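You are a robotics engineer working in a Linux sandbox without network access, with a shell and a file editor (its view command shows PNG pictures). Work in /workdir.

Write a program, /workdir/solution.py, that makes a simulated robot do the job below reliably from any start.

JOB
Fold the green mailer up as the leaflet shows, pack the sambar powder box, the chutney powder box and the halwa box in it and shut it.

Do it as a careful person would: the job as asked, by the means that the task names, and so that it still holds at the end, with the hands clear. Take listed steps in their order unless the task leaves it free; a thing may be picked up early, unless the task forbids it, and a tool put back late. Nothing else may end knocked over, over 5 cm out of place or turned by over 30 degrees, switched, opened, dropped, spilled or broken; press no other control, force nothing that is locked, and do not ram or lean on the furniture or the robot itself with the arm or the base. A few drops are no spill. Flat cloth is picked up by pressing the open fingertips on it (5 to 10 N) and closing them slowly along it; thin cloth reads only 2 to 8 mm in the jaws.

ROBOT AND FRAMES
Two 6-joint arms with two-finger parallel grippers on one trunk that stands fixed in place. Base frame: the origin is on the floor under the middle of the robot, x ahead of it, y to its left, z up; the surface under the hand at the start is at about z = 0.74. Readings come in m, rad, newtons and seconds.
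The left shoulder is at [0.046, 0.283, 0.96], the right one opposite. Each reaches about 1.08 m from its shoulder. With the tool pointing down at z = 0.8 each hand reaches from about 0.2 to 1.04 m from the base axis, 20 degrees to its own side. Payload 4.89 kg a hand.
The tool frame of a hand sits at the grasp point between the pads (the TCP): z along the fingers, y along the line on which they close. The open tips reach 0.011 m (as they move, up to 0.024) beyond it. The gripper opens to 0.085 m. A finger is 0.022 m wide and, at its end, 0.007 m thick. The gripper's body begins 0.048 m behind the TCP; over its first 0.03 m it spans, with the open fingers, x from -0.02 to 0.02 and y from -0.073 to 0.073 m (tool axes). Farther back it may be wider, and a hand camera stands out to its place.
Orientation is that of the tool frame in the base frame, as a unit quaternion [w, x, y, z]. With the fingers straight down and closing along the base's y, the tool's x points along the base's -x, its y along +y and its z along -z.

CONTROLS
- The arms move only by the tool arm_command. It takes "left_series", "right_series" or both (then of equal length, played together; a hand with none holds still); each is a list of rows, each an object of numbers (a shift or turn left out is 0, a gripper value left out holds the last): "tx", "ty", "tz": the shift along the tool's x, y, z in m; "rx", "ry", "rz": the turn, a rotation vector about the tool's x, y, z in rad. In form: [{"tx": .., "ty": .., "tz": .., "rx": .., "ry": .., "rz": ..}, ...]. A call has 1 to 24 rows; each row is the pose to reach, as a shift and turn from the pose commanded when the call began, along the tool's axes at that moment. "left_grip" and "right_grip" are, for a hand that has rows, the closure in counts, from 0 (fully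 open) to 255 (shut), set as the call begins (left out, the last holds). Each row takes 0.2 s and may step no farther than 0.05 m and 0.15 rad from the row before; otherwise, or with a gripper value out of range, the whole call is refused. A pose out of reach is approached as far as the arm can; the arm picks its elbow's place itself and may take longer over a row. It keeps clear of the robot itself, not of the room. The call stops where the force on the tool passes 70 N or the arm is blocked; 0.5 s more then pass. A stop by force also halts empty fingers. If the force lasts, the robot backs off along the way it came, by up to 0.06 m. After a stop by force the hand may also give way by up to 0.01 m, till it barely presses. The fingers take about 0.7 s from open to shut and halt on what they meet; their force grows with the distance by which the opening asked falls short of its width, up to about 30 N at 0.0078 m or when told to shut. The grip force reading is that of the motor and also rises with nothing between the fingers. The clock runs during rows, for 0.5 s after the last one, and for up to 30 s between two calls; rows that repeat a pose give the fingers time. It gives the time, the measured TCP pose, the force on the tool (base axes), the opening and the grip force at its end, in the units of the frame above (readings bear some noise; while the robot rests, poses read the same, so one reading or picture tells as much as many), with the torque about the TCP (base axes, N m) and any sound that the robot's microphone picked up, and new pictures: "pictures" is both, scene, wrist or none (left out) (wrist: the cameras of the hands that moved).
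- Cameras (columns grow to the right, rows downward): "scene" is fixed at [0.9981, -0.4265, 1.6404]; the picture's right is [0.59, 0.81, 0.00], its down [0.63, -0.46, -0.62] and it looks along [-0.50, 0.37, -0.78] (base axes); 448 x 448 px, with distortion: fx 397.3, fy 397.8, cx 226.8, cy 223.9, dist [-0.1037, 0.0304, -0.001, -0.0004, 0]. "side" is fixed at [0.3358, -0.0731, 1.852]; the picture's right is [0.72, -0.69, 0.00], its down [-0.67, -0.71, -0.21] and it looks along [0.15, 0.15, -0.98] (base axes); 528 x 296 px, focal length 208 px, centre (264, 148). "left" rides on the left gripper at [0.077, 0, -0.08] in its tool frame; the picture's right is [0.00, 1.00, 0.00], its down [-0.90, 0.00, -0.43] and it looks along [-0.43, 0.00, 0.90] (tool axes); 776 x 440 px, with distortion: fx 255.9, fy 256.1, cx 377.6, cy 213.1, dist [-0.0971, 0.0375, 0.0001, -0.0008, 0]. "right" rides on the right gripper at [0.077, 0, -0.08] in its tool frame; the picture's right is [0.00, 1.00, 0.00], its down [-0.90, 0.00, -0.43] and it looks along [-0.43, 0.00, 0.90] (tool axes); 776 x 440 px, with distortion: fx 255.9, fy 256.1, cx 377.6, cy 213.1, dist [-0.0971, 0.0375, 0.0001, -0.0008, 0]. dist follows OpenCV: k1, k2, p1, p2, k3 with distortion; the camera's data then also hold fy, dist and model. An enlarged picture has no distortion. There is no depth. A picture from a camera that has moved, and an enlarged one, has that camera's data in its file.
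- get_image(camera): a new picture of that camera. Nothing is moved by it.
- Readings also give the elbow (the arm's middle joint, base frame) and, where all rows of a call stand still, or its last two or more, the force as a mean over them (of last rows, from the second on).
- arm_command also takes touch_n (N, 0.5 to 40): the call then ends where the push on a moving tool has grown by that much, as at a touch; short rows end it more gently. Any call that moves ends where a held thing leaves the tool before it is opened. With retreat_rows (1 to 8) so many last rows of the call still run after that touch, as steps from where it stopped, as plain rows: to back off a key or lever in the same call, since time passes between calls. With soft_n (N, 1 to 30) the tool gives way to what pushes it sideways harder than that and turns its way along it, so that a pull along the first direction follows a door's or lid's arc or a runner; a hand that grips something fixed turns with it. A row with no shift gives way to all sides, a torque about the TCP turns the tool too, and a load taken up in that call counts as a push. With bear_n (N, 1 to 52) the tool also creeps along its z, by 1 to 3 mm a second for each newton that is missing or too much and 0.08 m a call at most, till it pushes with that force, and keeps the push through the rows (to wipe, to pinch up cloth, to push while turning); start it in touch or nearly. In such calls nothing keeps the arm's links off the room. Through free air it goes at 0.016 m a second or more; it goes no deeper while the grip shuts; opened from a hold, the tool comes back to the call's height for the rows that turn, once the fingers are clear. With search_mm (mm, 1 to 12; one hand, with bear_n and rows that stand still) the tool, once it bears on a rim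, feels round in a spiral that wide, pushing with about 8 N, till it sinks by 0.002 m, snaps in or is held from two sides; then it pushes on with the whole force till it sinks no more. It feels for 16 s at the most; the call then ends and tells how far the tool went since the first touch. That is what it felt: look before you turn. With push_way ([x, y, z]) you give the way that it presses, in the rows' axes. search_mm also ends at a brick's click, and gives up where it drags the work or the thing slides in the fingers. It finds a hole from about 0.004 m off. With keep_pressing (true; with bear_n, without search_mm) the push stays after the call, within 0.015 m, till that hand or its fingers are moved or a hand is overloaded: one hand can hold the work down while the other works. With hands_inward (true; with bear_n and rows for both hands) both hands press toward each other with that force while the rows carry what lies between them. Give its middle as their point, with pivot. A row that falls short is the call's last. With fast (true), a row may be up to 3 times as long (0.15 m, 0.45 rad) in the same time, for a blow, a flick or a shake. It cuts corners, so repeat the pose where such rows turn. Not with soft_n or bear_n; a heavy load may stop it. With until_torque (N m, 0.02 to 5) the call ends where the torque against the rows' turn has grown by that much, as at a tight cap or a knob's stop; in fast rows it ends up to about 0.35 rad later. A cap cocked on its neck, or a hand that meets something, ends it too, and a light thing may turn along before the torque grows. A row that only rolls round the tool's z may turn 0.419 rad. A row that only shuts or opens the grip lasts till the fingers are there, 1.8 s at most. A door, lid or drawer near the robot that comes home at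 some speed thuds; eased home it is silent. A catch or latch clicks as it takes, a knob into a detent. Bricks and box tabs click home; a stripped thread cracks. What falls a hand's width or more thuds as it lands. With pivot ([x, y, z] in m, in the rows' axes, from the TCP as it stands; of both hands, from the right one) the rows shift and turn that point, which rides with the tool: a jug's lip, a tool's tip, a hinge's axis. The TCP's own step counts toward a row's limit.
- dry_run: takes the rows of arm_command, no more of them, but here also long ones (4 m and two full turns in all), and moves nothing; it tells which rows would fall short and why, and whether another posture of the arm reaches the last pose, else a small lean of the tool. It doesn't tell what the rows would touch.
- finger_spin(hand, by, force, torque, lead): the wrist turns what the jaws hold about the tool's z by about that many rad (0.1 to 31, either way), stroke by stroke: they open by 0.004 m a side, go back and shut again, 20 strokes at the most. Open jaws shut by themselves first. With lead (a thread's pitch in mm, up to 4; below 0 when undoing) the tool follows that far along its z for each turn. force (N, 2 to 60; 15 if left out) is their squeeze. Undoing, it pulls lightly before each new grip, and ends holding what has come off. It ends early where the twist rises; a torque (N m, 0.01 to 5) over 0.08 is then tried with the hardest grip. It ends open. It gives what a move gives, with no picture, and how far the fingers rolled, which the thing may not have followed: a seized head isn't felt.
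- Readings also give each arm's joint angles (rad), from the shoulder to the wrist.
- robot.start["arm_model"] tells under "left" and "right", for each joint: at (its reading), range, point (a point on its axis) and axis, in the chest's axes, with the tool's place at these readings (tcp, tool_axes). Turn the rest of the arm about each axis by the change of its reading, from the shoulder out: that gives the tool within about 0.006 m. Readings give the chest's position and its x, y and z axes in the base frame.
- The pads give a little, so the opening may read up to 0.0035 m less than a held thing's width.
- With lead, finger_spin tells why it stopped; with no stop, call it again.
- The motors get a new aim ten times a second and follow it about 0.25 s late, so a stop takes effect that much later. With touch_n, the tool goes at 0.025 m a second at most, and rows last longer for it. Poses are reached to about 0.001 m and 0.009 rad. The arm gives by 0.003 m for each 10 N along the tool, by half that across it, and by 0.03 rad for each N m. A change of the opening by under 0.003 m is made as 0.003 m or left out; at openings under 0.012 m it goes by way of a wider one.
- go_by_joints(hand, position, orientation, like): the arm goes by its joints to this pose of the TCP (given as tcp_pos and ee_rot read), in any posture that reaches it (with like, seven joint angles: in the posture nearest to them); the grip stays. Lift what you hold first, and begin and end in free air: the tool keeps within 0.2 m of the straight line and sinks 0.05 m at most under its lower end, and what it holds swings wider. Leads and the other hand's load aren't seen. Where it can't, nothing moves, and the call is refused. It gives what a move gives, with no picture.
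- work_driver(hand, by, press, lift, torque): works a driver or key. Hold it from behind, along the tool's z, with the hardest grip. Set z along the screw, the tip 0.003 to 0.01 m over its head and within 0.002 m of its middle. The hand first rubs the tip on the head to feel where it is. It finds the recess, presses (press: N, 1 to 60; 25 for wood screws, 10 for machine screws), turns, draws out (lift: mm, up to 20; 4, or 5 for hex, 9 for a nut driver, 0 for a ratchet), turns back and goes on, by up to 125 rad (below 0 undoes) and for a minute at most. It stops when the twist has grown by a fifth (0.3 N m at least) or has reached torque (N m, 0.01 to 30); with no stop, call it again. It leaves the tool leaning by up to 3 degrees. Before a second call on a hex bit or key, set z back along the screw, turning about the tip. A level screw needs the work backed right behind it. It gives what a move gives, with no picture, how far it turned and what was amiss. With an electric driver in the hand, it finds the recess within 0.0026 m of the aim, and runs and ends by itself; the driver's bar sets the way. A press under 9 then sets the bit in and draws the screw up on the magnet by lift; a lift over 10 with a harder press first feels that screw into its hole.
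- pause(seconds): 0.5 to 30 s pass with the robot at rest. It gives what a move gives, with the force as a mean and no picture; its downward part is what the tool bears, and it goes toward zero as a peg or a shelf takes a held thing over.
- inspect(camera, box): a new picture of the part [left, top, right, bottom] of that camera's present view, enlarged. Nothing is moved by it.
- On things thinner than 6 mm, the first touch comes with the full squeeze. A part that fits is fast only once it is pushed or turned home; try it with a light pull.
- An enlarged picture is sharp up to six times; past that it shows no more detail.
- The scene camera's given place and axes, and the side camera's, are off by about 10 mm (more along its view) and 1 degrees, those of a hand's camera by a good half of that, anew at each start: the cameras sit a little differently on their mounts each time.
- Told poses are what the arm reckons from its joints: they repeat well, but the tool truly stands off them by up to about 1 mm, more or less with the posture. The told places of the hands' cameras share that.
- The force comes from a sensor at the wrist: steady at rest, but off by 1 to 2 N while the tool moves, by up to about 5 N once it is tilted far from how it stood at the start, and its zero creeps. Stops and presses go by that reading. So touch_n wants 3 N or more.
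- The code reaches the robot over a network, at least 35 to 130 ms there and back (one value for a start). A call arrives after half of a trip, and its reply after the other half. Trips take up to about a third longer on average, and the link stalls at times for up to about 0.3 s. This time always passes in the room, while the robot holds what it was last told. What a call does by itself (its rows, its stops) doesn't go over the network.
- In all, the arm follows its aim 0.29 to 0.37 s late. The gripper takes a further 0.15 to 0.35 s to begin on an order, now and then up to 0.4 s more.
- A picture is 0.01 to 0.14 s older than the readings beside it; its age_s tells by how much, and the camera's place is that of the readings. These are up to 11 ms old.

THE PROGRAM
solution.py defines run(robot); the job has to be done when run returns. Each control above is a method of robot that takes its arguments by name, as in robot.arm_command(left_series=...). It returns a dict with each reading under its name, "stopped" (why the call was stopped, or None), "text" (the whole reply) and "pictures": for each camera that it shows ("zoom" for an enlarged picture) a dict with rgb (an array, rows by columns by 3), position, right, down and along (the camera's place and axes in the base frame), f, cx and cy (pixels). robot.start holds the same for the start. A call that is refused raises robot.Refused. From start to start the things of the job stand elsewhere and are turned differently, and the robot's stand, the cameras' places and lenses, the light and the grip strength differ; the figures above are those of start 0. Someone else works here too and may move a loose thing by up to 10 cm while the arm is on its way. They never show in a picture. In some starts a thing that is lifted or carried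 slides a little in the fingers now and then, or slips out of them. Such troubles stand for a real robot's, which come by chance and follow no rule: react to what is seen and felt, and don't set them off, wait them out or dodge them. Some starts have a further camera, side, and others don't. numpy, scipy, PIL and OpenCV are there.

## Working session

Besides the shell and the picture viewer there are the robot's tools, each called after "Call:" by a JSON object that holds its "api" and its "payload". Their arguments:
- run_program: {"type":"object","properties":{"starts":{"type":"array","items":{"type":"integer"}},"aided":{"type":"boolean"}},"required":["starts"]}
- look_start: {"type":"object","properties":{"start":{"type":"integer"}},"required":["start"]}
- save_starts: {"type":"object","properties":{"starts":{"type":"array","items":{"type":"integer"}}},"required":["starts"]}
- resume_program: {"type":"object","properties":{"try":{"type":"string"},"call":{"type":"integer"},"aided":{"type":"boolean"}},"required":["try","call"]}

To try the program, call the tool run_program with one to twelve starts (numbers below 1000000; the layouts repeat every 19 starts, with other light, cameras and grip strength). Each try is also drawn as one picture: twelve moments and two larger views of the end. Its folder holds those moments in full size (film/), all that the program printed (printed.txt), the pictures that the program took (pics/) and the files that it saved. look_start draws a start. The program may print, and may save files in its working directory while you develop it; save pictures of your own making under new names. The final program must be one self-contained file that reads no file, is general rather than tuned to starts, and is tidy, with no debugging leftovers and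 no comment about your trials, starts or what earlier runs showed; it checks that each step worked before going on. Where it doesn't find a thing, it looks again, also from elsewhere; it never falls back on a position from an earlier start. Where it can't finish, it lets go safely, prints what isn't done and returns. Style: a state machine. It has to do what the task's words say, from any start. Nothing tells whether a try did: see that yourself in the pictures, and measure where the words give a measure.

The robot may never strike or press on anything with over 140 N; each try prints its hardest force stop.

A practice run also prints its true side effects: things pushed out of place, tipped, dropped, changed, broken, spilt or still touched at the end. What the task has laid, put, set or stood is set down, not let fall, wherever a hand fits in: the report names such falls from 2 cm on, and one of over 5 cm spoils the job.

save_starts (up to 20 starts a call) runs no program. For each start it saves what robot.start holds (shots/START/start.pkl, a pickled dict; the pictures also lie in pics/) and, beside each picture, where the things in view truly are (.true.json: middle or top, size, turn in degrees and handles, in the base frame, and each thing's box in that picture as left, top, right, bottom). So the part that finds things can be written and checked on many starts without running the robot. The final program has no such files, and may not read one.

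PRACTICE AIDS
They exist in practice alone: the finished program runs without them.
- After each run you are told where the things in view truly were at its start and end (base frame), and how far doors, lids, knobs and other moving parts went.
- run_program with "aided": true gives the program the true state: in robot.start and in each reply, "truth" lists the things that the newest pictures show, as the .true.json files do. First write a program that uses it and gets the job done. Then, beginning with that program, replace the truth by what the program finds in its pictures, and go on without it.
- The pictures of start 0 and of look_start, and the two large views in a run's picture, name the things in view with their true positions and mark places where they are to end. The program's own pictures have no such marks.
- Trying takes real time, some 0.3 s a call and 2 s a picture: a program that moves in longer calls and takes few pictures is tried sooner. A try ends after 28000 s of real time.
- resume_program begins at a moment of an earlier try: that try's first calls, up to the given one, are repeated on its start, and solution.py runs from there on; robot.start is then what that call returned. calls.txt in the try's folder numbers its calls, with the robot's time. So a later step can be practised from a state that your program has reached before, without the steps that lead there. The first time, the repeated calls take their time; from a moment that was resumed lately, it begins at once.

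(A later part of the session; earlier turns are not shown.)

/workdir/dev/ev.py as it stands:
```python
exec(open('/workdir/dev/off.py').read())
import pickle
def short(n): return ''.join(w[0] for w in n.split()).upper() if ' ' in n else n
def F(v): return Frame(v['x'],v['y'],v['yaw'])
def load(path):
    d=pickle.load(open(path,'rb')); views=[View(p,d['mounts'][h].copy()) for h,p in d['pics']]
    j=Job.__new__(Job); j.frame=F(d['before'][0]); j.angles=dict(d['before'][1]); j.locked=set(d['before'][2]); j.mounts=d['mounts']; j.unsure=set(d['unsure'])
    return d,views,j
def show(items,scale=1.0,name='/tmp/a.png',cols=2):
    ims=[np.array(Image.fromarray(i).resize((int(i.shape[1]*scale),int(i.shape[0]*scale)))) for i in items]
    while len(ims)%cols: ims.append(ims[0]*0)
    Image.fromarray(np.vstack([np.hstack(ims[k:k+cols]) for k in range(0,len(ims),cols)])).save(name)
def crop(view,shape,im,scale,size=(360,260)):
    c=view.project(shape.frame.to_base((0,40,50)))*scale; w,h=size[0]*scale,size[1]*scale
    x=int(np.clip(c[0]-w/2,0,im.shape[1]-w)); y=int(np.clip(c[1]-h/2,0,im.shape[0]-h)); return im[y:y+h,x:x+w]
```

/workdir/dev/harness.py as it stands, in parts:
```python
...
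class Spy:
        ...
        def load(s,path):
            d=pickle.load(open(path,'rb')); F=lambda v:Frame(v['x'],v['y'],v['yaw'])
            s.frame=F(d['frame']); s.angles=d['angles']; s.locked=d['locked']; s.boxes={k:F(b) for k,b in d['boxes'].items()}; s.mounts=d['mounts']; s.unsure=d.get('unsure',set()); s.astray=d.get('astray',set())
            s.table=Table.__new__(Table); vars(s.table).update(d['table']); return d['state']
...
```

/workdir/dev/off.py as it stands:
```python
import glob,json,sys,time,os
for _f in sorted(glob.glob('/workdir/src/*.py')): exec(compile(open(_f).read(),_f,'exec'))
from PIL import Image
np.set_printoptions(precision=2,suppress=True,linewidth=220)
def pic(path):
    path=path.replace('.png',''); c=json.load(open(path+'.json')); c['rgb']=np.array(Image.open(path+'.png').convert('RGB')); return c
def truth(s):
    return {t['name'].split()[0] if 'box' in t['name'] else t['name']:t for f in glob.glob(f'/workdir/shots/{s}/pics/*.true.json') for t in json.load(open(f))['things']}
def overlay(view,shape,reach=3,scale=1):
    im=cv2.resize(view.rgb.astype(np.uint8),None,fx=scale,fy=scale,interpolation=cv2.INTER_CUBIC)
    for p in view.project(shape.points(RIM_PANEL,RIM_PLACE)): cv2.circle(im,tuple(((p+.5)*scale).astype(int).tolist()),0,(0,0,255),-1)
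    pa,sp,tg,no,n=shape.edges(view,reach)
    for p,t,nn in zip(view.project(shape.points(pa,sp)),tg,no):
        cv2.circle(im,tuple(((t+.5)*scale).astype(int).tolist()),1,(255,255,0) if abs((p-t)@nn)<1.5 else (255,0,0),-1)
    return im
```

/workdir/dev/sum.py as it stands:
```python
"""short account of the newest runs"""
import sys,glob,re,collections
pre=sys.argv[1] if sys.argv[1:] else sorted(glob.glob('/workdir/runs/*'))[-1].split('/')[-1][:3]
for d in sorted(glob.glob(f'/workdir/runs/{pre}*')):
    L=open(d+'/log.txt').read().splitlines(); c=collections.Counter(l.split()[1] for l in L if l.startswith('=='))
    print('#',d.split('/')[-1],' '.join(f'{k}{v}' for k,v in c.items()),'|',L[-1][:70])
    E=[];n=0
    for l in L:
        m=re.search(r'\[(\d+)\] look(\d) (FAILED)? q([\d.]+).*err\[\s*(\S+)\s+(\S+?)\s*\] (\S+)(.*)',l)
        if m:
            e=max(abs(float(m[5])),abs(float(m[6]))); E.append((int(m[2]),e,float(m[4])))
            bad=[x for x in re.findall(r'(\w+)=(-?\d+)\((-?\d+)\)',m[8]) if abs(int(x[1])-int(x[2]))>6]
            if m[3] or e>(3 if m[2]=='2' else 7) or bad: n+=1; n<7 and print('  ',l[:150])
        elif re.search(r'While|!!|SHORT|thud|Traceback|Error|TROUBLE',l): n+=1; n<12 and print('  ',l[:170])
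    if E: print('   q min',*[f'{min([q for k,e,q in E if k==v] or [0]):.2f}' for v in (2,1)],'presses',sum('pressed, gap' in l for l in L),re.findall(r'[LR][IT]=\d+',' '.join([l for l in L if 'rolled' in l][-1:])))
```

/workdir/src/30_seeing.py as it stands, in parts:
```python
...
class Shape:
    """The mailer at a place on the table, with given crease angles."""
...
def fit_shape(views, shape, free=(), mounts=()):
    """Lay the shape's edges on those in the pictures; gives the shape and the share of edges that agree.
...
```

Call:
{"api": "run_program", "payload": {"starts": [2,4,7,8,12,13], "aided": true}}

```text
start 2: the program ran to its end; ended at 818 s after 457 calls; force stops 0; side effects: none; picture: runs/048_start2/film.png
truly, at the start (base frame, m): green mailer middle [0.497, -0.027, 0.741], turned -2.0 degrees; sambar powder box middle [0.336, 0.333, 0.75], turned -56.0 degrees; green mailer inside top [0.497, -0.023, 0.743], turned -2.0 degrees; chutney powder box middle [0.631, 0.344, 0.75], turned -142.0 degrees; halwa box middle [0.428, -0.35, 0.75], turned 19.0 degrees; green mailer tuck flap middle [0.507, 0.243, 0.741], turned to -0.0 degrees (shut 90.0, open 0.0); green mailer lid middle [0.504, 0.156, 0.741], turned to -0.0 degrees (shut 90.0, open 0.0); green mailer right lid wing middle [0.624, 0.152, 0.741], turned to 0.0 degrees (shut 90.0, open 0.0); green mailer right front ear middle [0.626, -0.122, 0.741], turned to -0.0 degrees (shut 90.0, open 0.0); green mailer left lid wing middle [0.383, 0.161, 0.741], turned to 0.0 degrees (shut 90.0, open 0.0); green mailer back wall middle [0.5, 0.066, 0.741], turned to -0.0 degrees (shut 90.0, open 0.0); green mailer right back ear middle [0.632, 0.059, 0.741], turned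 to 0.0 degrees (shut 90.0, open 0.0); green mailer front wall middle [0.494, -0.118, 0.741], turned to 0.0 degrees (shut 90.0, open 0.0); green mailer left back ear middle [0.369, 0.069, 0.741], turned to 0.0 degrees (shut 90.0, open 0.0); green mailer right outer wall middle [0.637, -0.031, 0.741], turned to -0.0 degrees (shut 90.0, open 0.0); green mailer right wall top middle [0.672, -0.033, 0.741], turned to 0.0 degrees (shut 90.0, open 0.0)
truly, at the end (base frame, m): green mailer middle [0.462, 0.001, 0.741], turned -92.0 degrees; sambar powder box middle [0.466, 0.062, 0.753], turned -2.0 degrees; green mailer inside top [0.466, 0.001, 0.743], turned -92.0 degrees; chutney powder box middle [0.464, -0.062, 0.753], turned -180.0 degrees; halwa box middle [0.472, -0.001, 0.753], turned -2.0 degrees; green mailer right wall top middle [0.459, -0.104, 0.805], turned to 80.2 degrees (shut 90.0, open 0.0); green mailer left wall top middle [0.465, 0.106, 0.804], turned to 92.7 degrees (shut 90.0, open 0.0); green mailer right outer wall middle [0.459, -0.108, 0.773], turned to 89.6 degrees (shut 90.0, open 0.0); green mailer left outer wall middle [0.465, 0.109, 0.773], turned to 89.6 degrees (shut 90.0, open 0.0); green mailer left front ear middle [0.431, 0.107, 0.772], turned to 89.5 degrees (shut 90.0, open 0.0); green mailer right front ear middle [0.425, -0.103, 0.772], turned to 89.5 degrees (shut 90.0, open 0.0); green mailer right lid wing middle [0.46, -0.095, 0.779], turned to 94.0 degrees (shut 90.0, open 0.0); green mailer right inner wall middle [0.459, -0.101, 0.775], turned to 99.1 degrees (shut 90.0, open 0.0); green mailer left lid wing middle [0.465, 0.095, 0.779], turned to 97.0 degrees (shut 90.0, open 0.0); green mailer left inner wall middle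 [0.465, 0.102, 0.773], turned to 86.7 degrees (shut 90.0, open 0.0); green mailer right back ear middle [0.492, -0.105, 0.771], turned to 89.6 degrees (shut 90.0, open 0.0)
truly, parts that move: green mailer tuck flap turns from 90 (shut) to 0 (open) degrees: -0 at the start, -0 to 111.3 on the way, 88.1 at the end; green mailer lid turns from 90 (shut) to 0 (open) degrees: -0 at the start, -1.6 to 91.4 on the way, 91.4 at the end; green mailer right lid wing turns from 90 (shut) to 0 (open) degrees: 0 at the start, 0 to 160.1 on the way, 94 at the end; green mailer right front ear turns from 90 (shut) to 0 (open) degrees: -0 at the start, -24.5 to 155 on the way, 89.5 at the end; green mailer left lid wing turns from 90 (shut) to 0 (open) degrees: 0 at the start, 0 to 165.1 on the way, 97 at the end; green mailer back wall turns from 90 (shut) to 0 (open) degrees: -0 at the start, -0.1 to 146.9 on the way, 90.8 at the end; green mailer right back ear turns from 90 (shut) to 0 (open) degrees: 0 at the start, -25.3 to 145.8 on the way, 89.6 at the end; green mailer front wall turns from 90 (shut) to 0 (open) degrees: 0 at the start, 0 to 145.3 on the way, 89.3 at the end

start 4: the program ran to its end; ended at 775 s after 412 calls; force stops 0; side effects: none; picture: runs/048_start4/film.png
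truly, at the start (base frame, m): green mailer middle [0.522, 0.135, 0.741], turned -136.0 degrees; sambar powder box middle [0.401, 0.419, 0.75], turned 109.0 degrees; green mailer inside top [0.525, 0.132, 0.743], turned -136.0 degrees; chutney powder box middle [0.7, 0.496, 0.75], turned -141.0 degrees; halwa box middle [0.462, -0.2, 0.75], turned 127.0 degrees; green mailer lid middle [0.65, 0.005, 0.741], turned to -0.0 degrees (shut 90.0, open 0.0); green mailer tuck flap middle [0.71, -0.057, 0.741], turned to -0.0 degrees (shut 90.0, open 0.0); green mailer right lid wing middle [0.564, -0.08, 0.741], turned to 0.0 degrees (shut 90.0, open 0.0); green mailer back wall middle [0.586, 0.069, 0.741], turned to -0.0 degrees (shut 90.0, open 0.0); green mailer right back ear middle [0.491, -0.022, 0.741], turned to 0.0 degrees (shut 90.0, open 0.0); green mailer left lid wing middle [0.736, 0.088, 0.741], turned to 0.0 degrees (shut 90.0, open 0.0); green mailer left back ear middle [0.68, 0.163, 0.741], turned to 0.0 degrees (shut 90.0, open 0.0); green mailer right outer wall middle [0.422, 0.037, 0.741], turned to -0.0 degrees (shut 90.0, open 0.0); green mailer right wall top middle [0.397, 0.013, 0.741], turned to -0.0 degrees (shut 90.0, open 0.0); green mailer right inner wall middle [0.373, -0.011, 0.741], turned to 0.0 degrees (shut 90.0, open 0.0); green mailer left outer wall middle [0.622, 0.233, 0.741], turned to -0.0 degrees (shut 90.0, open 0.0)
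truly, at the end (base frame, m): green mailer middle [0.457, 0.0, 0.741], turned -89.0 degrees; chutney powder box middle [0.466, -0.062, 0.753], turned -176.0 degrees; green mailer right wall top middle [0.459, -0.105, 0.805], turned to 83.6 degrees (shut 90.0, open 0.0); green mailer left wall top middle [0.455, 0.105, 0.804], turned to 90.7 degrees (shut 90.0, open 0.0); green mailer left outer wall middle [0.455, 0.109, 0.773], turned to 89.6 degrees (shut 90.0, open 0.0); green mailer right outer wall middle [0.459, -0.108, 0.773], turned to 89.6 degrees (shut 90.0, open 0.0); green mailer left front ear middle [0.421, 0.105, 0.772], turned to 89.5 degrees (shut 90.0, open 0.0); green mailer right lid wing middle [0.46, -0.095, 0.779], turned to 94.0 degrees (shut 90.0, open 0.0); green mailer right inner wall middle [0.459, -0.101, 0.774], turned to 95.8 degrees (shut 90.0, open 0.0); green mailer left lid wing middle [0.456, 0.094, 0.779], turned to 97.8 degrees (shut 90.0, open 0.0); green mailer left inner wall middle [0.455, 0.102, 0.773], turned to 88.7 degrees (shut 90.0, open 0.0); green mailer left back ear middle [0.488, 0.106, 0.771], turned to 89.5 degrees (shut 90.0, open 0.0); green mailer lid middle [0.458, 0.0, 0.802], turned to 91.3 degrees (shut 90.0, open 0.0); green mailer front wall middle [0.396, -0.001, 0.773], turned to 89.4 degrees (shut 90.0, open 0.0); green mailer tuck flap middle [0.399, -0.001, 0.772], turned to 88.2 degrees (shut 90.0, open 0.0); green mailer back wall middle [0.517, 0.001, 0.773], turned to 90.9 degrees (shut 90.0, open 0.0)
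truly, parts that move: green mailer lid turns from 90 (shut) to 0 (open) degrees: -0 at the start, -1.1 to 91.3 on the way, 91.3 at the end; green mailer tuck flap turns from 90 (shut) to 0 (open) degrees: -0 at the start, -0 to 110.1 on the way, 88.2 at the end; green mailer right lid wing turns from 90 (shut) to 0 (open) degrees: 0 at the start, -0.1 to 159.9 on the way, 94 at the end; green mailer back wall turns from 90 (shut) to 0 (open) degrees: -0 at the start, -0.1 to 146.2 on the way, 90.9 at the end; green mailer right back ear turns from 90 (shut) to 0 (open) degrees: 0 at the start, -23.4 to 150.9 on the way, 89.5 at the end; green mailer left lid wing turns from 90 (shut) to 0 (open) degrees: 0 at the start, 0 to 166.3 on the way, 97.8 at the end; green mailer left back ear turns from 90 (shut) to 0 (open) degrees: 0 at the start, -23.4 to 154.5 on the way, 89.5 at the end; green mailer right outer wall turns from 90 (shut) to 0 (open) degrees: -0 at the start, -0 to 90.3 on the way, 89.6 at the end

start 7: the program ran to its end; ended at 797 s after 430 calls; force stops 0; side effects: none; picture: runs/048_start7/film.png
truly, at the start (base frame, m): green mailer middle [0.57, 0.054, 0.741], turned -108.0 degrees; sambar powder box middle [0.447, 0.299, 0.75], turned -63.0 degrees; green mailer inside top [0.573, 0.052, 0.743], turned -108.0 degrees; chutney powder box middle [0.634, 0.394, 0.75], turned 40.0 degrees; halwa box middle [0.412, -0.334, 0.75], turned 24.0 degrees; green mailer left inner wall middle [0.635, 0.252, 0.741], turned to 0.0 degrees (shut 90.0, open 0.0); green mailer left wall top middle [0.624, 0.22, 0.741], turned to 0.0 degrees (shut 90.0, open 0.0); green mailer right back ear middle [0.614, -0.1, 0.741],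 turned to 0.0 degrees (shut 90.0, open 0.0); green mailer left front ear middle [0.525, 0.207, 0.741], turned to -0.0 degrees (shut 90.0, open 0.0); green mailer left outer wall middle [0.613, 0.187, 0.741], turned to -0.0 degrees (shut 90.0, open 0.0); green mailer right wall top middle [0.515, -0.112, 0.741], turned to 0.0 degrees (shut 90.0, open 0.0); green mailer right outer wall middle [0.526, -0.079, 0.741], turned to 0.0 degrees (shut 90.0, open 0.0); green mailer right lid wing middle [0.706, -0.118, 0.741], turned to 0.0 degrees (shut 90.0, open 0.0); green mailer right inner wall middle [0.504, -0.145, 0.741], turned to 0.0 degrees (shut 90.0, open 0.0); green mailer back wall middle [0.657, 0.025, 0.741], turned to -0.0 degrees (shut 90.0, open 0.0); green mailer left back ear middle [0.697, 0.15, 0.741], turned to 0.0 degrees (shut 90.0, open 0.0)
truly, at the end (base frame, m): green mailer middle [0.462, 0.001, 0.741], turned -89.0 degrees; sambar powder box middle [0.47, 0.056, 0.753], turned -3.0 degrees; chutney powder box middle [0.476, -0.062, 0.753], turned 9.0 degrees; halwa box middle [0.463, 0.0, 0.753], turned 1.0 degrees; green mailer left wall top middle [0.459, 0.107, 0.804], turned to 94.3 degrees (shut 90.0, open 0.0); green mailer right wall top middle [0.464, -0.104, 0.805], turned to 82.3 degrees (shut 90.0, open 0.0); green mailer left outer wall middle [0.459, 0.11, 0.773], turned to 89.6 degrees (shut 90.0, open 0.0); green mailer right outer wall middle [0.464, -0.107, 0.773], turned to 89.6 degrees (shut 90.0, open 0.0); green mailer left front ear middle [0.426, 0.106, 0.772], turned to 89.5 degrees (shut 90.0, open 0.0); green mailer right lid wing middle [0.464, -0.095, 0.779], turned to 92.5 degrees (shut 90.0, open 0.0); green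 mailer left lid wing middle [0.46, 0.096, 0.779], turned to 96.3 degrees (shut 90.0, open 0.0); green mailer right inner wall middle [0.464, -0.1, 0.774], turned to 97.0 degrees (shut 90.0, open 0.0); green mailer left inner wall middle [0.459, 0.103, 0.773], turned to 85.0 degrees (shut 90.0, open 0.0); green mailer left back ear middle [0.492, 0.107, 0.771], turned to 89.5 degrees (shut 90.0, open 0.0); green mailer right back ear middle [0.497, -0.103, 0.771], turned to 89.5 degrees (shut 90.0, open 0.0); green mailer lid middle [0.462, 0.001, 0.802], turned to 91.3 degrees (shut 90.0, open 0.0)
truly, parts that move: green mailer left inner wall turns from 90 (shut) to 0 (open) degrees: 0 at the start, 0 to 98.9 on the way, 85 at the end; green mailer left wall top turns from 90 (shut) to 0 (open) degrees: 0 at the start, -0.3 to 99.5 on the way, 94.3 at the end; green mailer right back ear turns from 90 (shut) to 0 (open) degrees: 0 at the start, -22.2 to 151.3 on the way, 89.5 at the end; green mailer left front ear turns from 90 (shut) to 0 (open) degrees: -0 at the start, -23.3 to 151.7 on the way, 89.5 at the end; green mailer left outer wall turns from 90 (shut) to 0 (open) degrees: -0 at the start, -0.1 to 90.3 on the way, 89.6 at the end; green mailer right wall top turns from 90 (shut) to 0 (open) degrees: 0 at the start, -0.2 to 82.5 on the way, 82.3 at the end; green mailer right outer wall turns from 90 (shut) to 0 (open) degrees: 0 at the start, 0 to 90.2 on the way, 89.6 at the end; green mailer right lid wing turns from 90 (shut) to 0 (open) degrees: 0 at the start, 0 to 159 on the way, 92.5 at the end

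start 8: the program ran to its end; ended at 803 s after 447 calls; force stops 0; side effects: none; picture: runs/048_start8/film.png
truly, at the start (base frame, m): green mailer middle [0.615, 0.05, 0.741], turned -132.0 degrees; sambar powder box middle [0.493, 0.304, 0.75], turned -60.0 degrees; green mailer inside top [0.618, 0.047, 0.743], turned -132.0 degrees; chutney powder box middle [0.643, 0.317, 0.75], turned -70.0 degrees; halwa box middle [0.654, -0.411, 0.75], turned 40.0 degrees; green mailer left front ear middle [0.635, 0.209, 0.741], turned to -0.0 degrees (shut 90.0, open 0.0); green mailer right back ear middle [0.595, -0.109, 0.741], turned to 0.0 degrees (shut 90.0, open 0.0); green mailer right inner wall middle [0.476, -0.106, 0.741], turned to 0.0 degrees (shut 90.0, open 0.0); green mailer right wall top middle [0.499, -0.08, 0.741], turned to 0.0 degrees (shut 90.0, open 0.0); green mailer left inner wall middle [0.755, 0.206, 0.741], turned to 0.0 degrees (shut 90.0, open 0.0); green mailer left wall top middle [0.732, 0.18, 0.741], turned to 0.0 degrees (shut 90.0, open 0.0); green mailer right outer wall middle [0.522, -0.054, 0.741], turned to -0.0 degrees (shut 90.0, open 0.0); green mailer left outer wall middle [0.708, 0.154, 0.741], turned to -0.0 degrees (shut 90.0, open 0.0); green mailer right lid wing middle [0.672, -0.162, 0.741], turned to 0.0 degrees (shut 90.0, open 0.0); green mailer front wall middle [0.547, 0.111, 0.741], turned to 0.0 degrees (shut 90.0, open 0.0); green mailer right front ear middle [0.46, 0.012, 0.741], turned to -0.0 degrees (shut 90.0, open 0.0)
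truly, at the end (base frame, m): green mailer middle [0.462, 0.0, 0.741], turned -92.0 degrees; sambar powder box middle [0.47, 0.059, 0.753], turned -5.0 degrees; green mailer inside top [0.466, 0.0, 0.743], turned -92.0 degrees; chutney powder box middle [0.466, -0.06, 0.753], turned 1.0 degrees; halwa box middle [0.466, -0.001, 0.753], turned -2.0 degrees; green mailer left wall top middle [0.466, 0.105, 0.805], turned to 89.7 degrees (shut 90.0, open 0.0); green mailer right wall top middle [0.459, -0.105, 0.805], turned to 77.6 degrees (shut 90.0, open 0.0); green mailer left front ear middle [0.432, 0.106, 0.772], turned to 89.5 degrees (shut 90.0, open 0.0); green mailer left outer wall middle [0.466, 0.109, 0.773], turned to 89.6 degrees (shut 90.0, open 0.0); green mailer left lid wing middle [0.466, 0.094, 0.779], turned to 97.4 degrees (shut 90.0, open 0.0); green mailer right outer wall middle [0.458, -0.108, 0.773], turned to 89.7 degrees (shut 90.0, open 0.0); green mailer left inner wall middle [0.465, 0.101, 0.774], turned to 89.7 degrees (shut 90.0, open 0.0); green mailer right front ear middle [0.425, -0.104, 0.772], turned to 89.5 degrees (shut 90.0, open 0.0); green mailer right inner wall middle [0.459, -0.101, 0.775], turned to 101.6 degrees (shut 90.0, open 0.0); green mailer right lid wing middle [0.459, -0.094, 0.779], turned to 96.2 degrees (shut 90.0, open 0.0); green mailer left back ear middle [0.498, 0.104, 0.771], turned to 89.5 degrees (shut 90.0, open 0.0)
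truly, parts that move: green mailer left front ear turns from 90 (shut) to 0 (open) degrees: -0 at the start, -24.4 to 154.5 on the way, 89.5 at the end; green mailer right back ear turns from 90 (shut) to 0 (open) degrees: 0 at the start, -19 to 151.4 on the way, 89.5 at the end; green mailer right inner wall turns from 90 (shut) to 0 (open) degrees: 0 at the start, 0 to 116.4 on the way, 101.6 at the end; green mailer right wall top turns from 90 (shut) to 0 (open) degrees: 0 at the start, -0.2 to 78.7 on the way, 77.6 at the end; green mailer left inner wall turns from 90 (shut) to 0 (open) degrees: 0 at the start, 0 to 110 on the way, 89.7 at the end; green mailer left wall top turns from 90 (shut) to 0 (open) degrees: 0 at the start, -0.3 to 99.4 on the way, 89.7 at the end; green mailer right outer wall turns from 90 (shut) to 0 (open) degrees: -0 at the start, -0 to 90.2 on the way, 89.7 at the end; green mailer left outer wall turns from 90 (shut) to 0 (open) degrees: -0 at the start, -0.1 to 90.4 on the way, 89.6 at the end

start 12: the program ran to its end; ended at 840 s after 422 calls; force stops 0; side effects: none; picture: runs/048_start12/film.png
truly, at the start (base frame, m): green mailer middle [0.638, 0.081, 0.741], turned 64.0 degrees; sambar powder box middle [0.443, 0.381, 0.75], turned -127.0 degrees; green mailer inside top [0.635, 0.082, 0.743], turned 64.0 degrees; chutney powder box middle [0.589, 0.394, 0.75], turned -47.0 degrees; halwa box middle [0.593, -0.393, 0.75], turned -55.0 degrees; green mailer right lid wing middle [0.525, 0.269, 0.741], turned to 0.0 degrees (shut 90.0, open 0.0); green mailer right back ear middle [0.614, 0.239, 0.741], turned to 0.0 degrees (shut 90.0, open 0.0); green mailer lid middle [0.474, 0.16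, 0.741], turned to -0.0 degrees (shut 90.0, open 0.0); green mailer left inner wall middle [0.547, -0.108, 0.741], turned to 0.0 degrees (shut 90.0, open 0.0); green mailer right wall top middle [0.714, 0.238, 0.741], turned to 0.0 degrees (shut 90.0, open 0.0); green mailer right outer wall middle [0.699, 0.207, 0.741], turned to -0.0 degrees (shut 90.0, open 0.0); green mailer right inner wall middle [0.729, 0.269, 0.741], turned to 0.0 degrees (shut 90.0, open 0.0); green mailer left wall top middle [0.562, -0.077, 0.741], turned to 0.0 degrees (shut 90.0, open 0.0); green mailer back wall middle [0.555, 0.121, 0.741], turned to -0.0 degrees (shut 90.0, open 0.0); green mailer left outer wall middle [0.577, -0.045, 0.741], turned to -0.0 degrees (shut 90.0, open 0.0); green mailer tuck flap middle [0.396, 0.198, 0.741], turned to -0.0 degrees (shut 90.0, open 0.0)
truly, at the end (base frame, m): sambar powder box middle [0.471, 0.063, 0.753], turned 178.0 degrees; green mailer inside top [0.47, 0.002, 0.743], turned -90.0 degrees; chutney powder box middle [0.473, -0.059, 0.753], turned 4.0 degrees; halwa box middle [0.467, 0.003, 0.753], turned 0.0 degrees; green mailer right wall top middle [0.466, -0.103, 0.805], turned to 78.0 degrees (shut 90.0, open 0.0); green mailer left wall top middle [0.466, 0.108, 0.805], turned to 90.0 degrees (shut 90.0, open 0.0); green mailer right outer wall middle [0.466, -0.106, 0.773], turned to 89.7 degrees (shut 90.0, open 0.0); green mailer left outer wall middle [0.466, 0.111, 0.773], turned to 89.6 degrees (shut 90.0, open 0.0); green mailer right inner wall middle [0.466, -0.099, 0.775], turned to 101.2 degrees (shut 90.0, open 0.0); green mailer left front ear middle [0.432, 0.108, 0.772], turned to 89.5 degrees (shut 90.0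, open 0.0); green mailer left lid wing middle [0.467, 0.096, 0.779], turned to 97.5 degrees (shut 90.0, open 0.0); green mailer left inner wall middle [0.466, 0.104, 0.774], turned to 89.3 degrees (shut 90.0, open 0.0); green mailer left back ear middle [0.499, 0.108, 0.771], turned to 89.5 degrees (shut 90.0, open 0.0); green mailer lid middle [0.467, 0.002, 0.802], turned to 91.5 degrees (shut 90.0, open 0.0); green mailer front wall middle [0.405, 0.002, 0.773], turned to 89.6 degrees (shut 90.0, open 0.0); green mailer tuck flap middle [0.408, 0.002, 0.772], turned to 88.1 degrees (shut 90.0, open 0.0)
truly, parts that move: green mailer right lid wing turns from 90 (shut) to 0 (open) degrees: 0 at the start, 0 to 161.7 on the way, 95.1 at the end; green mailer right back ear turns from 90 (shut) to 0 (open) degrees: 0 at the start, -21.1 to 151.2 on the way, 89.6 at the end; green mailer lid turns from 90 (shut) to 0 (open) degrees: -0 at the start, -2.3 to 91.5 on the way, 91.5 at the end; green mailer left inner wall turns from 90 (shut) to 0 (open) degrees: 0 at the start, 0 to 109.5 on the way, 89.3 at the end; green mailer right wall top turns from 90 (shut) to 0 (open) degrees: 0 at the start, -0.2 to 79.1 on the way, 78 at the end; green mailer right outer wall turns from 90 (shut) to 0 (open) degrees: -0 at the start, -0 to 90.4 on the way, 89.7 at the end; green mailer right inner wall turns from 90 (shut) to 0 (open) degrees: 0 at the start, 0 to 115.4 on the way, 101.2 at the end; green mailer left wall top turns from 90 (shut) to 0 (open) degrees: 0 at the start, -0.2 to 99.5 on the way, 90 at the end

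start 13: the program ran to its end; ended at 846 s after 453 calls; force stops 0; side effects: none; picture: runs/048_start13/film.png
truly, at the start (base frame, m): green mailer middle [0.546, -0.017, 0.741], turned 33.0 degrees; sambar powder box middle [0.59, 0.386, 0.75], turned -8.0 degrees; green mailer inside top [0.544, -0.013, 0.743], turned 33.0 degrees; chutney powder box middle [0.553, 0.526, 0.75], turned 19.0 degrees; halwa box middle [0.576, -0.349, 0.75], turned -179.0 degrees; green mailer front wall middle [0.596, -0.094, 0.741], turned to 0.0 degrees (shut 90.0, open 0.0); green mailer left front ear middle [0.484, -0.164, 0.741], turned to -0.0 degrees (shut 90.0, open 0.0); green mailer right front ear middle [0.706, -0.022, 0.741], turned to -0.0 degrees (shut 90.0, open 0.0); green mailer right lid wing middle [0.549, 0.203, 0.741], turned to 0.0 degrees (shut 90.0, open 0.0); green mailer left outer wall middle [0.428, -0.092, 0.741], turned to -0.0 degrees (shut 90.0, open 0.0); green mailer right back ear middle [0.608, 0.131, 0.741], turned to 0.0 degrees (shut 90.0, open 0.0); green mailer left wall top middle [0.399, -0.111, 0.741], turned to -0.0 degrees (shut 90.0, open 0.0); green mailer right outer wall middle [0.664, 0.059, 0.741], turned to -0.0 degrees (shut 90.0, open 0.0); green mailer left inner wall middle [0.37, -0.129, 0.741], turned to -0.0 degrees (shut 90.0, open 0.0); green mailer right inner wall middle [0.722, 0.096, 0.741], turned to 0.0 degrees (shut 90.0, open 0.0); green mailer right wall top middle [0.693, 0.077, 0.741], turned to 0.0 degrees (shut 90.0, open 0.0)
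truly, at the end (base frame, m): green mailer middle [0.46, 0.0, 0.741], turned -89.0 degrees; sambar powder box middle [0.464, 0.055, 0.753], turned 1.0 degrees; green mailer inside top [0.464, 0.0, 0.743], turned -89.0 degrees; chutney powder box middle [0.462, -0.06, 0.753], turned 1.0 degrees; halwa box middle [0.459, 0.002, 0.753], turned -179.0 degrees; green mailer right wall top middle [0.461, -0.105, 0.805], turned to 80.6 degrees (shut 90.0, open 0.0); green mailer left wall top middle [0.459, 0.106, 0.805], turned to 85.5 degrees (shut 90.0, open 0.0); green mailer right outer wall middle [0.461, -0.108, 0.773], turned to 89.6 degrees (shut 90.0, open 0.0); green mailer right front ear middle [0.428, -0.105, 0.772], turned to 89.5 degrees (shut 90.0, open 0.0); green mailer left outer wall middle [0.459, 0.109, 0.773], turned to 89.6 degrees (shut 90.0, open 0.0); green mailer left front ear middle [0.425, 0.105, 0.772], turned to 89.5 degrees (shut 90.0, open 0.0); green mailer right lid wing middle [0.462, -0.095, 0.779], turned to 93.6 degrees (shut 90.0, open 0.0); green mailer right inner wall middle [0.461, -0.101, 0.775], turned to 98.7 degrees (shut 90.0, open 0.0); green mailer left inner wall middle [0.459, 0.102, 0.774], turned to 93.8 degrees (shut 90.0, open 0.0); green mailer left lid wing middle [0.46, 0.094, 0.779], turned to 97.6 degrees (shut 90.0, open 0.0); green mailer left back ear middle [0.492, 0.106, 0.771], turned to 89.5 degrees (shut 90.0, open 0.0)
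truly, parts that move: green mailer front wall turns from 90 (shut) to 0 (open) degrees: 0 at the start, 0 to 145.4 on the way, 89.4 at the end; green mailer left front ear turns from 90 (shut) to 0 (open) degrees: -0 at the start, -24.8 to 151.6 on the way, 89.5 at the end; green mailer right front ear turns from 90 (shut) to 0 (open) degrees: -0 at the start, -24.8 to 152.3 on the way, 89.5 at the end; green mailer right lid wing turns from 90 (shut) to 0 (open) degrees: 0 at the start, 0 to 159.3 on the way, 93.6 at the end; green mailer left outer wall turns from 90 (shut) to 0 (open) degrees: -0 at the start, -0.1 to 90.3 on the way, 89.6 at the end; green mailer right back ear turns from 90 (shut) to 0 (open) degrees: 0 at the start, -23 to 148.6 on the way, 89.6 at the end; green mailer left wall top turns from 90 (shut) to 0 (open) degrees: -0 at the start, -0.1 to 99.4 on the way, 85.5 at the end; green mailer right outer wall turns from 90 (shut) to 0 (open) degrees: -0 at the start, -0 to 90.4 on the way, 89.6 at the end
```

```bash
cd /workdir; python dev/sum.py
```

```text
# 048_start12 survey1 clear1 align5 front2 back4 ears6 sides3 pack6 wings3 shut6 | The mailer is folded, packed and shut.
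   [91] look1  q0.75 0.470 -0.001 -90 err[-0.6 -0. ] -0.1 front=91(84)
   [101] look2  q0.77 0.470 0.001 -90 err[ 0.2 -0.5] 0.0 front=91(84) tuck=27?
   [108] look1  q0.76 0.470 -0.001 -90 err[-0.9  0.1] -0.1 front=91(84) tuck=28?
   [121] look2  q0.67 0.482 0.000 -90 err[  0.4 -12.9] -0.1 back=93? lid=-5(2) front=131(84) tuck=22(25)
   While folding the ears: the front wall is not between the fingers
   [130] look2  q0.76 0.468 0.001 -90 err[ 0.7 -1.3] 0.0 back=84? lid=2 front=131(78) tuck=25
   While folding the ears: the front wall is not between the fingers
   While folding the ears: the front wall is not between the fingers
   While packing the boxes: a move was stopped (stopped in row 2 (right hand): the force on the tool changed by as much as was asked; the commanded pose now lies on the row'
   q min 0.62 0.66 presses 2 ['LI=89', 'LT=90', 'RI=100', 'RT=79']
# 048_start13 survey1 clear2 align5 front2 back4 ears5 sides3 pack8 wings3 shut4 | The mailer is folded, packed and shut.
   [142] look2  q0.74 0.469 0.001 -90 err[0.6 1.3] -0.1 back=83? lid=8(6) front=131(85) tuck=23
   While folding the ears: the front wall is not between the fingers
   [151] look2  q0.65 0.459 0.001 -89 err[0.5 3.2] 0.3 back=81? lid=9(6) front=140(73) tuck=23
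   While folding the ears: the front wall is not between the fingers
   [181] look2  q0.79 0.470 0.002 -90 err[1.5 0.6] -0.1 back=76? lid=7(5) front=78(85) tuck=22 RBE=88 RFE=91
   [201] look2  q0.87 0.469 0.001 -90 err[0.9 0.8] -0.0 back=76? lid=5 front=77(86) tuck=23 RBE=88 RFE=91 LBE=89 LFE=90
   While packing the boxes: a move was stopped (stopped in row 2 (right hand): the force on the tool changed by as much as was asked; the commanded pose now lies on the row'
   q min 0.65 0.71 presses 3 ['LI=94', 'LT=86', 'RI=98', 'RT=81']
# 048_start2 survey1 clear4 align4 front2 back4 ears5 sides3 pack5 wings3 shut4 | The mailer is folded, packed and shut.
   [144] look1  q0.79 0.415 -0.001 -90 err[0.2 1.7] 0.2 front=132(85)
   [154] look2  q0.78 0.415 0.001 -91 err[0.3 0.6] 0.3 front=92(85) tuck=23?
   [161] look1  q0.77 0.414 0.000 -91 err[0.4 1.3] 0.1 front=92(85) tuck=22?
   [174] look2  q0.72 0.414 0.000 -91 err[0.3 0.4] 0.3 back=83? lid=5(3) front=132(85) tuck=25
   While folding the ears: the front wall is not between the fingers
   [183] look2  q0.67 0.397 0.004 -87 err[-0.3  0.1] 0.3 back=82? lid=5(2) front=141(78) tuck=25
   While folding the ears: the front wall is not between the fingers
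   q min 0.61 0.68 presses 5 ['LI=86', 'LT=93', 'RI=98', 'RT=81']
# 048_start4 survey1 clear2 align3 front2 back4 ears6 sides3 pack6 wings3 shut4 | The mailer is folded, packed and shut.
   [95] look1  q0.76 0.470 0.000 -90 err[-0.4  0.7] -0.1 front=92(85)
   [105] look2  q0.78 0.469 0.001 -91 err[-0.5  0.4] -0.1 front=92(85) tuck=25?
   [112] look1  q0.77 0.469 0.001 -90 err[-0.9  0.3] -0.1 front=92(85) tuck=25?
   [125] look2  q0.72 0.468 0.002 -91 err[-0.4  0.5] 0.1 back=83? lid=5(3) front=132(85) tuck=24
   While folding the ears: the front wall is not between the fingers
   [134] look2  q0.74 0.455 0.004 -89 err[0.2 2.7] -0.1 back=80? lid=7(3) front=160(75) tuck=24
   While folding the ears: the front wall is not between the fingers
   While folding the ears: the front wall is not between the fingers
   q min 0.55 0.71 presses 2 ['LI=88', 'LT=91', 'RI=95', 'RT=84']
# 048_start7 survey1 clear3 align3 front2 back4 ears5 sides3 pack6 wings3 shut4 | The mailer is folded, packed and shut.
   [122] look1  q0.83 0.472 0.001 -90 err[-0.1 -0.6] -0.2 front=131(85)
   [152] look2  q0.72 0.469 0.001 -90 err[-0.4  0.4] -0.2 back=83? lid=10(8) front=132(85) tuck=23
   While folding the ears: the front wall is not between the fingers
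   [161] look2  q0.65 0.459 0.003 -89 err[-0.5  2. ] -0.1 back=80? lid=11(8) front=139(74) tuck=23
   While folding the ears: the front wall is not between the fingers
   [170] look2  q0.69 0.455 0.005 -87 err[-0.5  0.1] -0.2 back=80? lid=12(8) front=84(68) tuck=22
   q min 0.65 0.67 presses 2 ['LI=85', 'LT=94', 'RI=101', 'RT=78']
# 048_start8 survey1 clear3 align3 front4 back4 ears5 sides3 pack5 wings3 shut4 | The mailer is folded, packed and shut.
   [146] look2  q0.81 0.469 0.000 -90 err[-1.2  0.4] 0.3 front=92(85)
   [153] look1  q0.76 0.469 -0.001 -90 err[-1.8  1.1] 0.3 front=92(85)
   [163] look2  q0.78 0.469 0.001 -90 err[-1.1 -0. ] 0.4 front=92(85) tuck=23?
   [170] look1  q0.76 0.468 0.000 -90 err[-1.8  1.1] 0.1 front=92(85) tuck=23?
   [183] look2  q0.74 0.468 0.000 -90 err[-1.6  0.2] 0.2 back=82? lid=8(6) front=132(85) tuck=24
   While folding the ears: the front wall is not between the fingers
   While folding the ears: the front wall is not between the fingers
   q min 0.64 0.71 presses 2 ['LI=89', 'LT=90', 'RI=101', 'RT=78']
```

```bash
cd /workdir && for s in 12 13; do grep -A100 "== pack" runs/048_start$s/log.txt | grep -v "seen\|look2\|==\|gripped\|^\[.*tray" | cut -c1-150 | grep -B5 -A4 "While" ; done; grep -A60 "== shut" runs/048_start12/log.txt | cut -c1-170; cat > /tmp/e4.py <<'EOF'
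import pickle,glob
for r in ('048_start2','048_start4','048_start13'):
    for p in sorted(glob.glob(f'/workdir/runs/{r}/look*.pkl'))[3:16]:
        d=pickle.load(open(p,'rb')); a=d['ang']
        if a.get('front',0)>50 and len(d['pics'])==2: print(r,p[-7:-4],*[f"{''.join(w[0] for w in k.split())}={v:.0f}" for k,v in sorted(a.items()) if abs(v)>0.9])
EOF
python /tmp/e4.py
```

```text
    sambar [-379.2  -27.3   10. ] 53 t0 chutney [-391.9  118.7   10. ] -47 t0 halwa [395.1 121.1  10. ] -55 t0
[260] down [-37.6   5.7  13.4] | L[1.2 0.4 0.8] R[-1.3 -0.1 -2.2] | d[0.3 0.3] 0.1 t0 | back=89 front=90
    sambar [-38.    5.8  13. ] -0 t0 chutney [-391.8  118.5   10. ] -47 t0 halwa [395.2 120.8  10. ] -55 t0
[285] down [37.5  6.4 13.2] | L[0.9 0.1 1.3] R[-0.7  0.1 -0.8] | d[0.8 0.5] -0.1 t0 | back=89 front=90
    sambar [-38.2   5.5  13. ] -0 t0 chutney [36.8  6.3 13. ] -0 t0 halwa [395.2 120.2  10. ] -55 t0
While packing the boxes: a move was stopped (stopped in row 2 (right hand): the force on the tool changed by as much as was asked; the commanded pose 
[298] recover | L[ 1.3  0.7 -0.5] R[-0.1 -0.3  0.4] | d[0.5 0.2] -0.1 t0 | back=89 front=90
    sambar [-42.    5.6  13. ] -0 t0 chutney [38.   6.3 13. ] -0 t0 halwa [395.3 120.4  10. ] -55 t0
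    sambar [-57.1   5.6  13. ] -2 t0 chutney [54.9  7.3 13. ] 3 t0 halwa [395.2 120.5  10. ] -55 t0
[336] down [ 0.4  4.2 19.2] | L[ 1.1  0.4 -0.9] R[-0.  -0.7 -0.7] | d[0.3 0.4] -0.0 t0 | back=89 front=90
    sambar [-383.7  125.5   10. ] -8 t0 chutney [-523.9   89.4   10. ] 19 t0 halwa [412.2 109.4  10. ] -0 t0
[280] down [-38.5   4.7  12.8] | L[-0.9  0.  -0.1] R[ 0.7 -0.9  1.7] | d[0.8 1.6] -0.1 t0 | back=89 front=90 lid=4
    sambar [-38.4   5.6  13. ] -0 t0 chutney [-523.9   88.6   10. ] 19 t0 halwa [412.2 108.8  10. ] -0 t0
[305] down [38.5  2.8 13. ] | L[-1.1 -0.1  1.2] R[ 0.6 -1.   0.7] | d[1. 1.] 0.0 t0 | back=89 front=90 lid=4
    sambar [-38.6   5.4  13. ] -0 t0 chutney [38.4  4.  13. ] -0 t0 halwa [412. 109.  10.] -0 t0
While packing the boxes: a move was stopped (stopped in row 2 (right hand): the force on the tool changed by as much as was asked; the commanded pose 
[318] recover | L[-0.4 -1.2 -0.3] R[ 1.4 -1.3  2.9] | d[0.8 1. ] 0.1 t0 | back=89 front=90 lid=4
    sambar [-41.5   5.6  13. ] -0 t0 chutney [38.5  4.1 13. ] -0 t0 halwa [412.2 108.8  10. ] -0 t0
    sambar [-57.5   5.8  13. ] -1 t0 chutney [56.4  4.1 13. ] 1 t0 halwa [412.1 108.9  10. ] -0 t0
    sambar [-57.3   5.4  13. ] -1 t0 chutney [56.7  3.7 13. ] 1 t0 halwa [412.3 108.6  10. ] -0 t0
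== shut at call 379, 721 s
[380] on the tuck | L[-0.2 -0.8  4.2] R[-1.3 -0.3 -1.6] | d[0.4 0.6] -0.2 t0 | back=89 front=90 LW=98 RW=95 tuck=28
[382] tuck over | L[-0.  -0.8  3.6] R[-1.1 -0.4 -1.6] | d[0.6 0.5] -0.2 t0 | back=89 front=90 LW=98 RW=95 tuck=110
[387] look2  q0.91 0.472 0.002 -90 err[0.8 0.2] -0.1 lid=0 tuck=65 RW=96 LW=98
== shut at call 387, 742 s
[389] astride | L[-0.7 -0.8  1. ] R[-1.1  0.7 -1. ] | d[0.5 0.3] -0.2 t0 | back=89 LW=98 RW=95 tuck=64
[390] held in | L[ 2.9 -0.7  2.4] R[-0.8  0.7 -0.6] | d[0.5 1. ] 0.0 t0 | back=91 front=90 LW=98 lid=55 RW=95 tuck=110
[391] lowered | L[ 3.2 -2.7  6.7] R[-1.   0.2 -0.5] | d[ 0.6 -8. ] -0.5 t0 | front=91 LW=97 lid=77 RW=95 tuck=101
[398] look2  q0.62 0.466 0.003 -90 err[0.3 0.7] 0.4 lid=74? tuck=103? RW=136(95) LW=78(97)
== shut at call 398, 765 s
[401] pressed | L[0.9 0.5 5. ] R[-1.7  0.9 -1.5] | d[0.5 0.7] 0.5 t0 | back=90 front=90 LW=98 lid=78 RW=95 tuck=99
[406] look2  q0.75 0.465 0.003 -91 err[0.9 1.1] 0.5 lid=80? tuck=89? RW=161(95) LW=99
== shut at call 406, 791 s
[409] pressed | L[-0.1  1.1  3.8] R[-0.9  1.  -1.8] | d[1.3 1. ] 0.5 t0 | back=90 front=90 LW=100 lid=79 RW=95 tuck=98
[414] look2  q0.72 0.465 0.004 -90 err[1.1 0.9] 0.2 lid=84? tuck=89? RW=161(95) LW=100(98)
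== shut at call 414, 815 s
[417] pressed | L[ 1.2 -0.5  4.2] R[-1.2  1.  -1.9] | d[1.5 0.8] 0.2 t0 | back=91 front=90 LW=98 lid=92 RW=95 tuck=88
[422] look2  q0.69 0.465 0.004 -90 err[1.8 1.1] 0.2 lid=89? tuck=84? RW=161(95) LW=100(98)
== shut at call 422, 840 s
The mailer is folded, packed and shut.
048_start2 127 f=85 lfe=-10 rfe=-10
048_start2 137 f=85 lfe=-10 rfe=-10
048_start2 154 f=85 lfe=-10 rfe=-10 t=25
048_start2 174 b=85 f=85 lbe=-10 lfe=-10 lt=1 l=3 rbe=-10 rfe=-10 t=25
048_start2 183 b=83 f=78 lbe=-10 lfe=-10 lt=1 l=2 rbe=-10 rfe=-10 t=25
048_start2 192 b=82 f=74 lbe=-10 lfe=-10 lt=1 l=2 rbe=-10 rfe=-10 t=25
048_start4 078 f=85 lfe=-10 rfe=-10
048_start4 088 f=85 lfe=-10 rfe=-10
048_start4 105 f=85 lfe=-10 rfe=-10 t=24
048_start4 125 b=85 f=85 lbe=-9 lfe=-10 lt=1 l=3 rbe=-9 rfe=-10 t=24
048_start4 134 b=83 f=75 lbe=-9 lfe=-10 lt=1 l=3 rbe=-9 rfe=-10 t=24
048_start4 143 b=82 f=72 lbe=-9 lfe=-10 lt=1 l=3 rbe=-9 rfe=-10 t=24
048_start4 152 b=82 f=69 lbe=-9 lfe=-10 lt=1 l=3 rbe=-9 rfe=-10 t=24
048_start4 173 b=76 f=85 lbe=-9 lfe=-10 l=3 rbe=89 rfe=88 t=24
048_start13 095 f=85 lfe=-10 rfe=-10
048_start13 105 f=85 lfe=-10 rfe=-10
048_start13 122 f=85 lfe=-10 rfe=-10 t=23
048_start13 142 b=85 f=85 lbe=-9 lfe=-10 lt=1 l=6 rbe=-9 rfe=-10 t=23
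048_start13 151 b=84 f=73 lbe=-9 lfe=-10 lt=1 l=6 rbe=-9 rfe=-10 t=23
048_start13 160 b=82 f=71 lbe=-9 lfe=-10 lt=1 l=6 rbe=-9 rfe=-10 t=23
```

```bash
cd /workdir && cat > /tmp/e5.py <<'EOF'
exec(open('/workdir/dev/ev.py').read())
ims=[]
for p,lid in (('048_start12/look414',79),('048_start12/look422',91.5)):
    d,views,j=load(f'/workdir/runs/{p}.pkl')
    a={**j.angles,'lid':lid,'tuck':98 if lid<85 else 88,'right wing':95,'left wing':98,'back':90.5}
    sh=Shape(F(d['tf']),a); print(fit_shape(views,sh,['lid'])[1])
    for v in views: ims.append(crop(v,sh,overlay(v,sh,3,3),3,(220,130)))
show(ims)
EOF
python /tmp/e5.py
```

```text
0.6189555125725339
0.655241935483871
```

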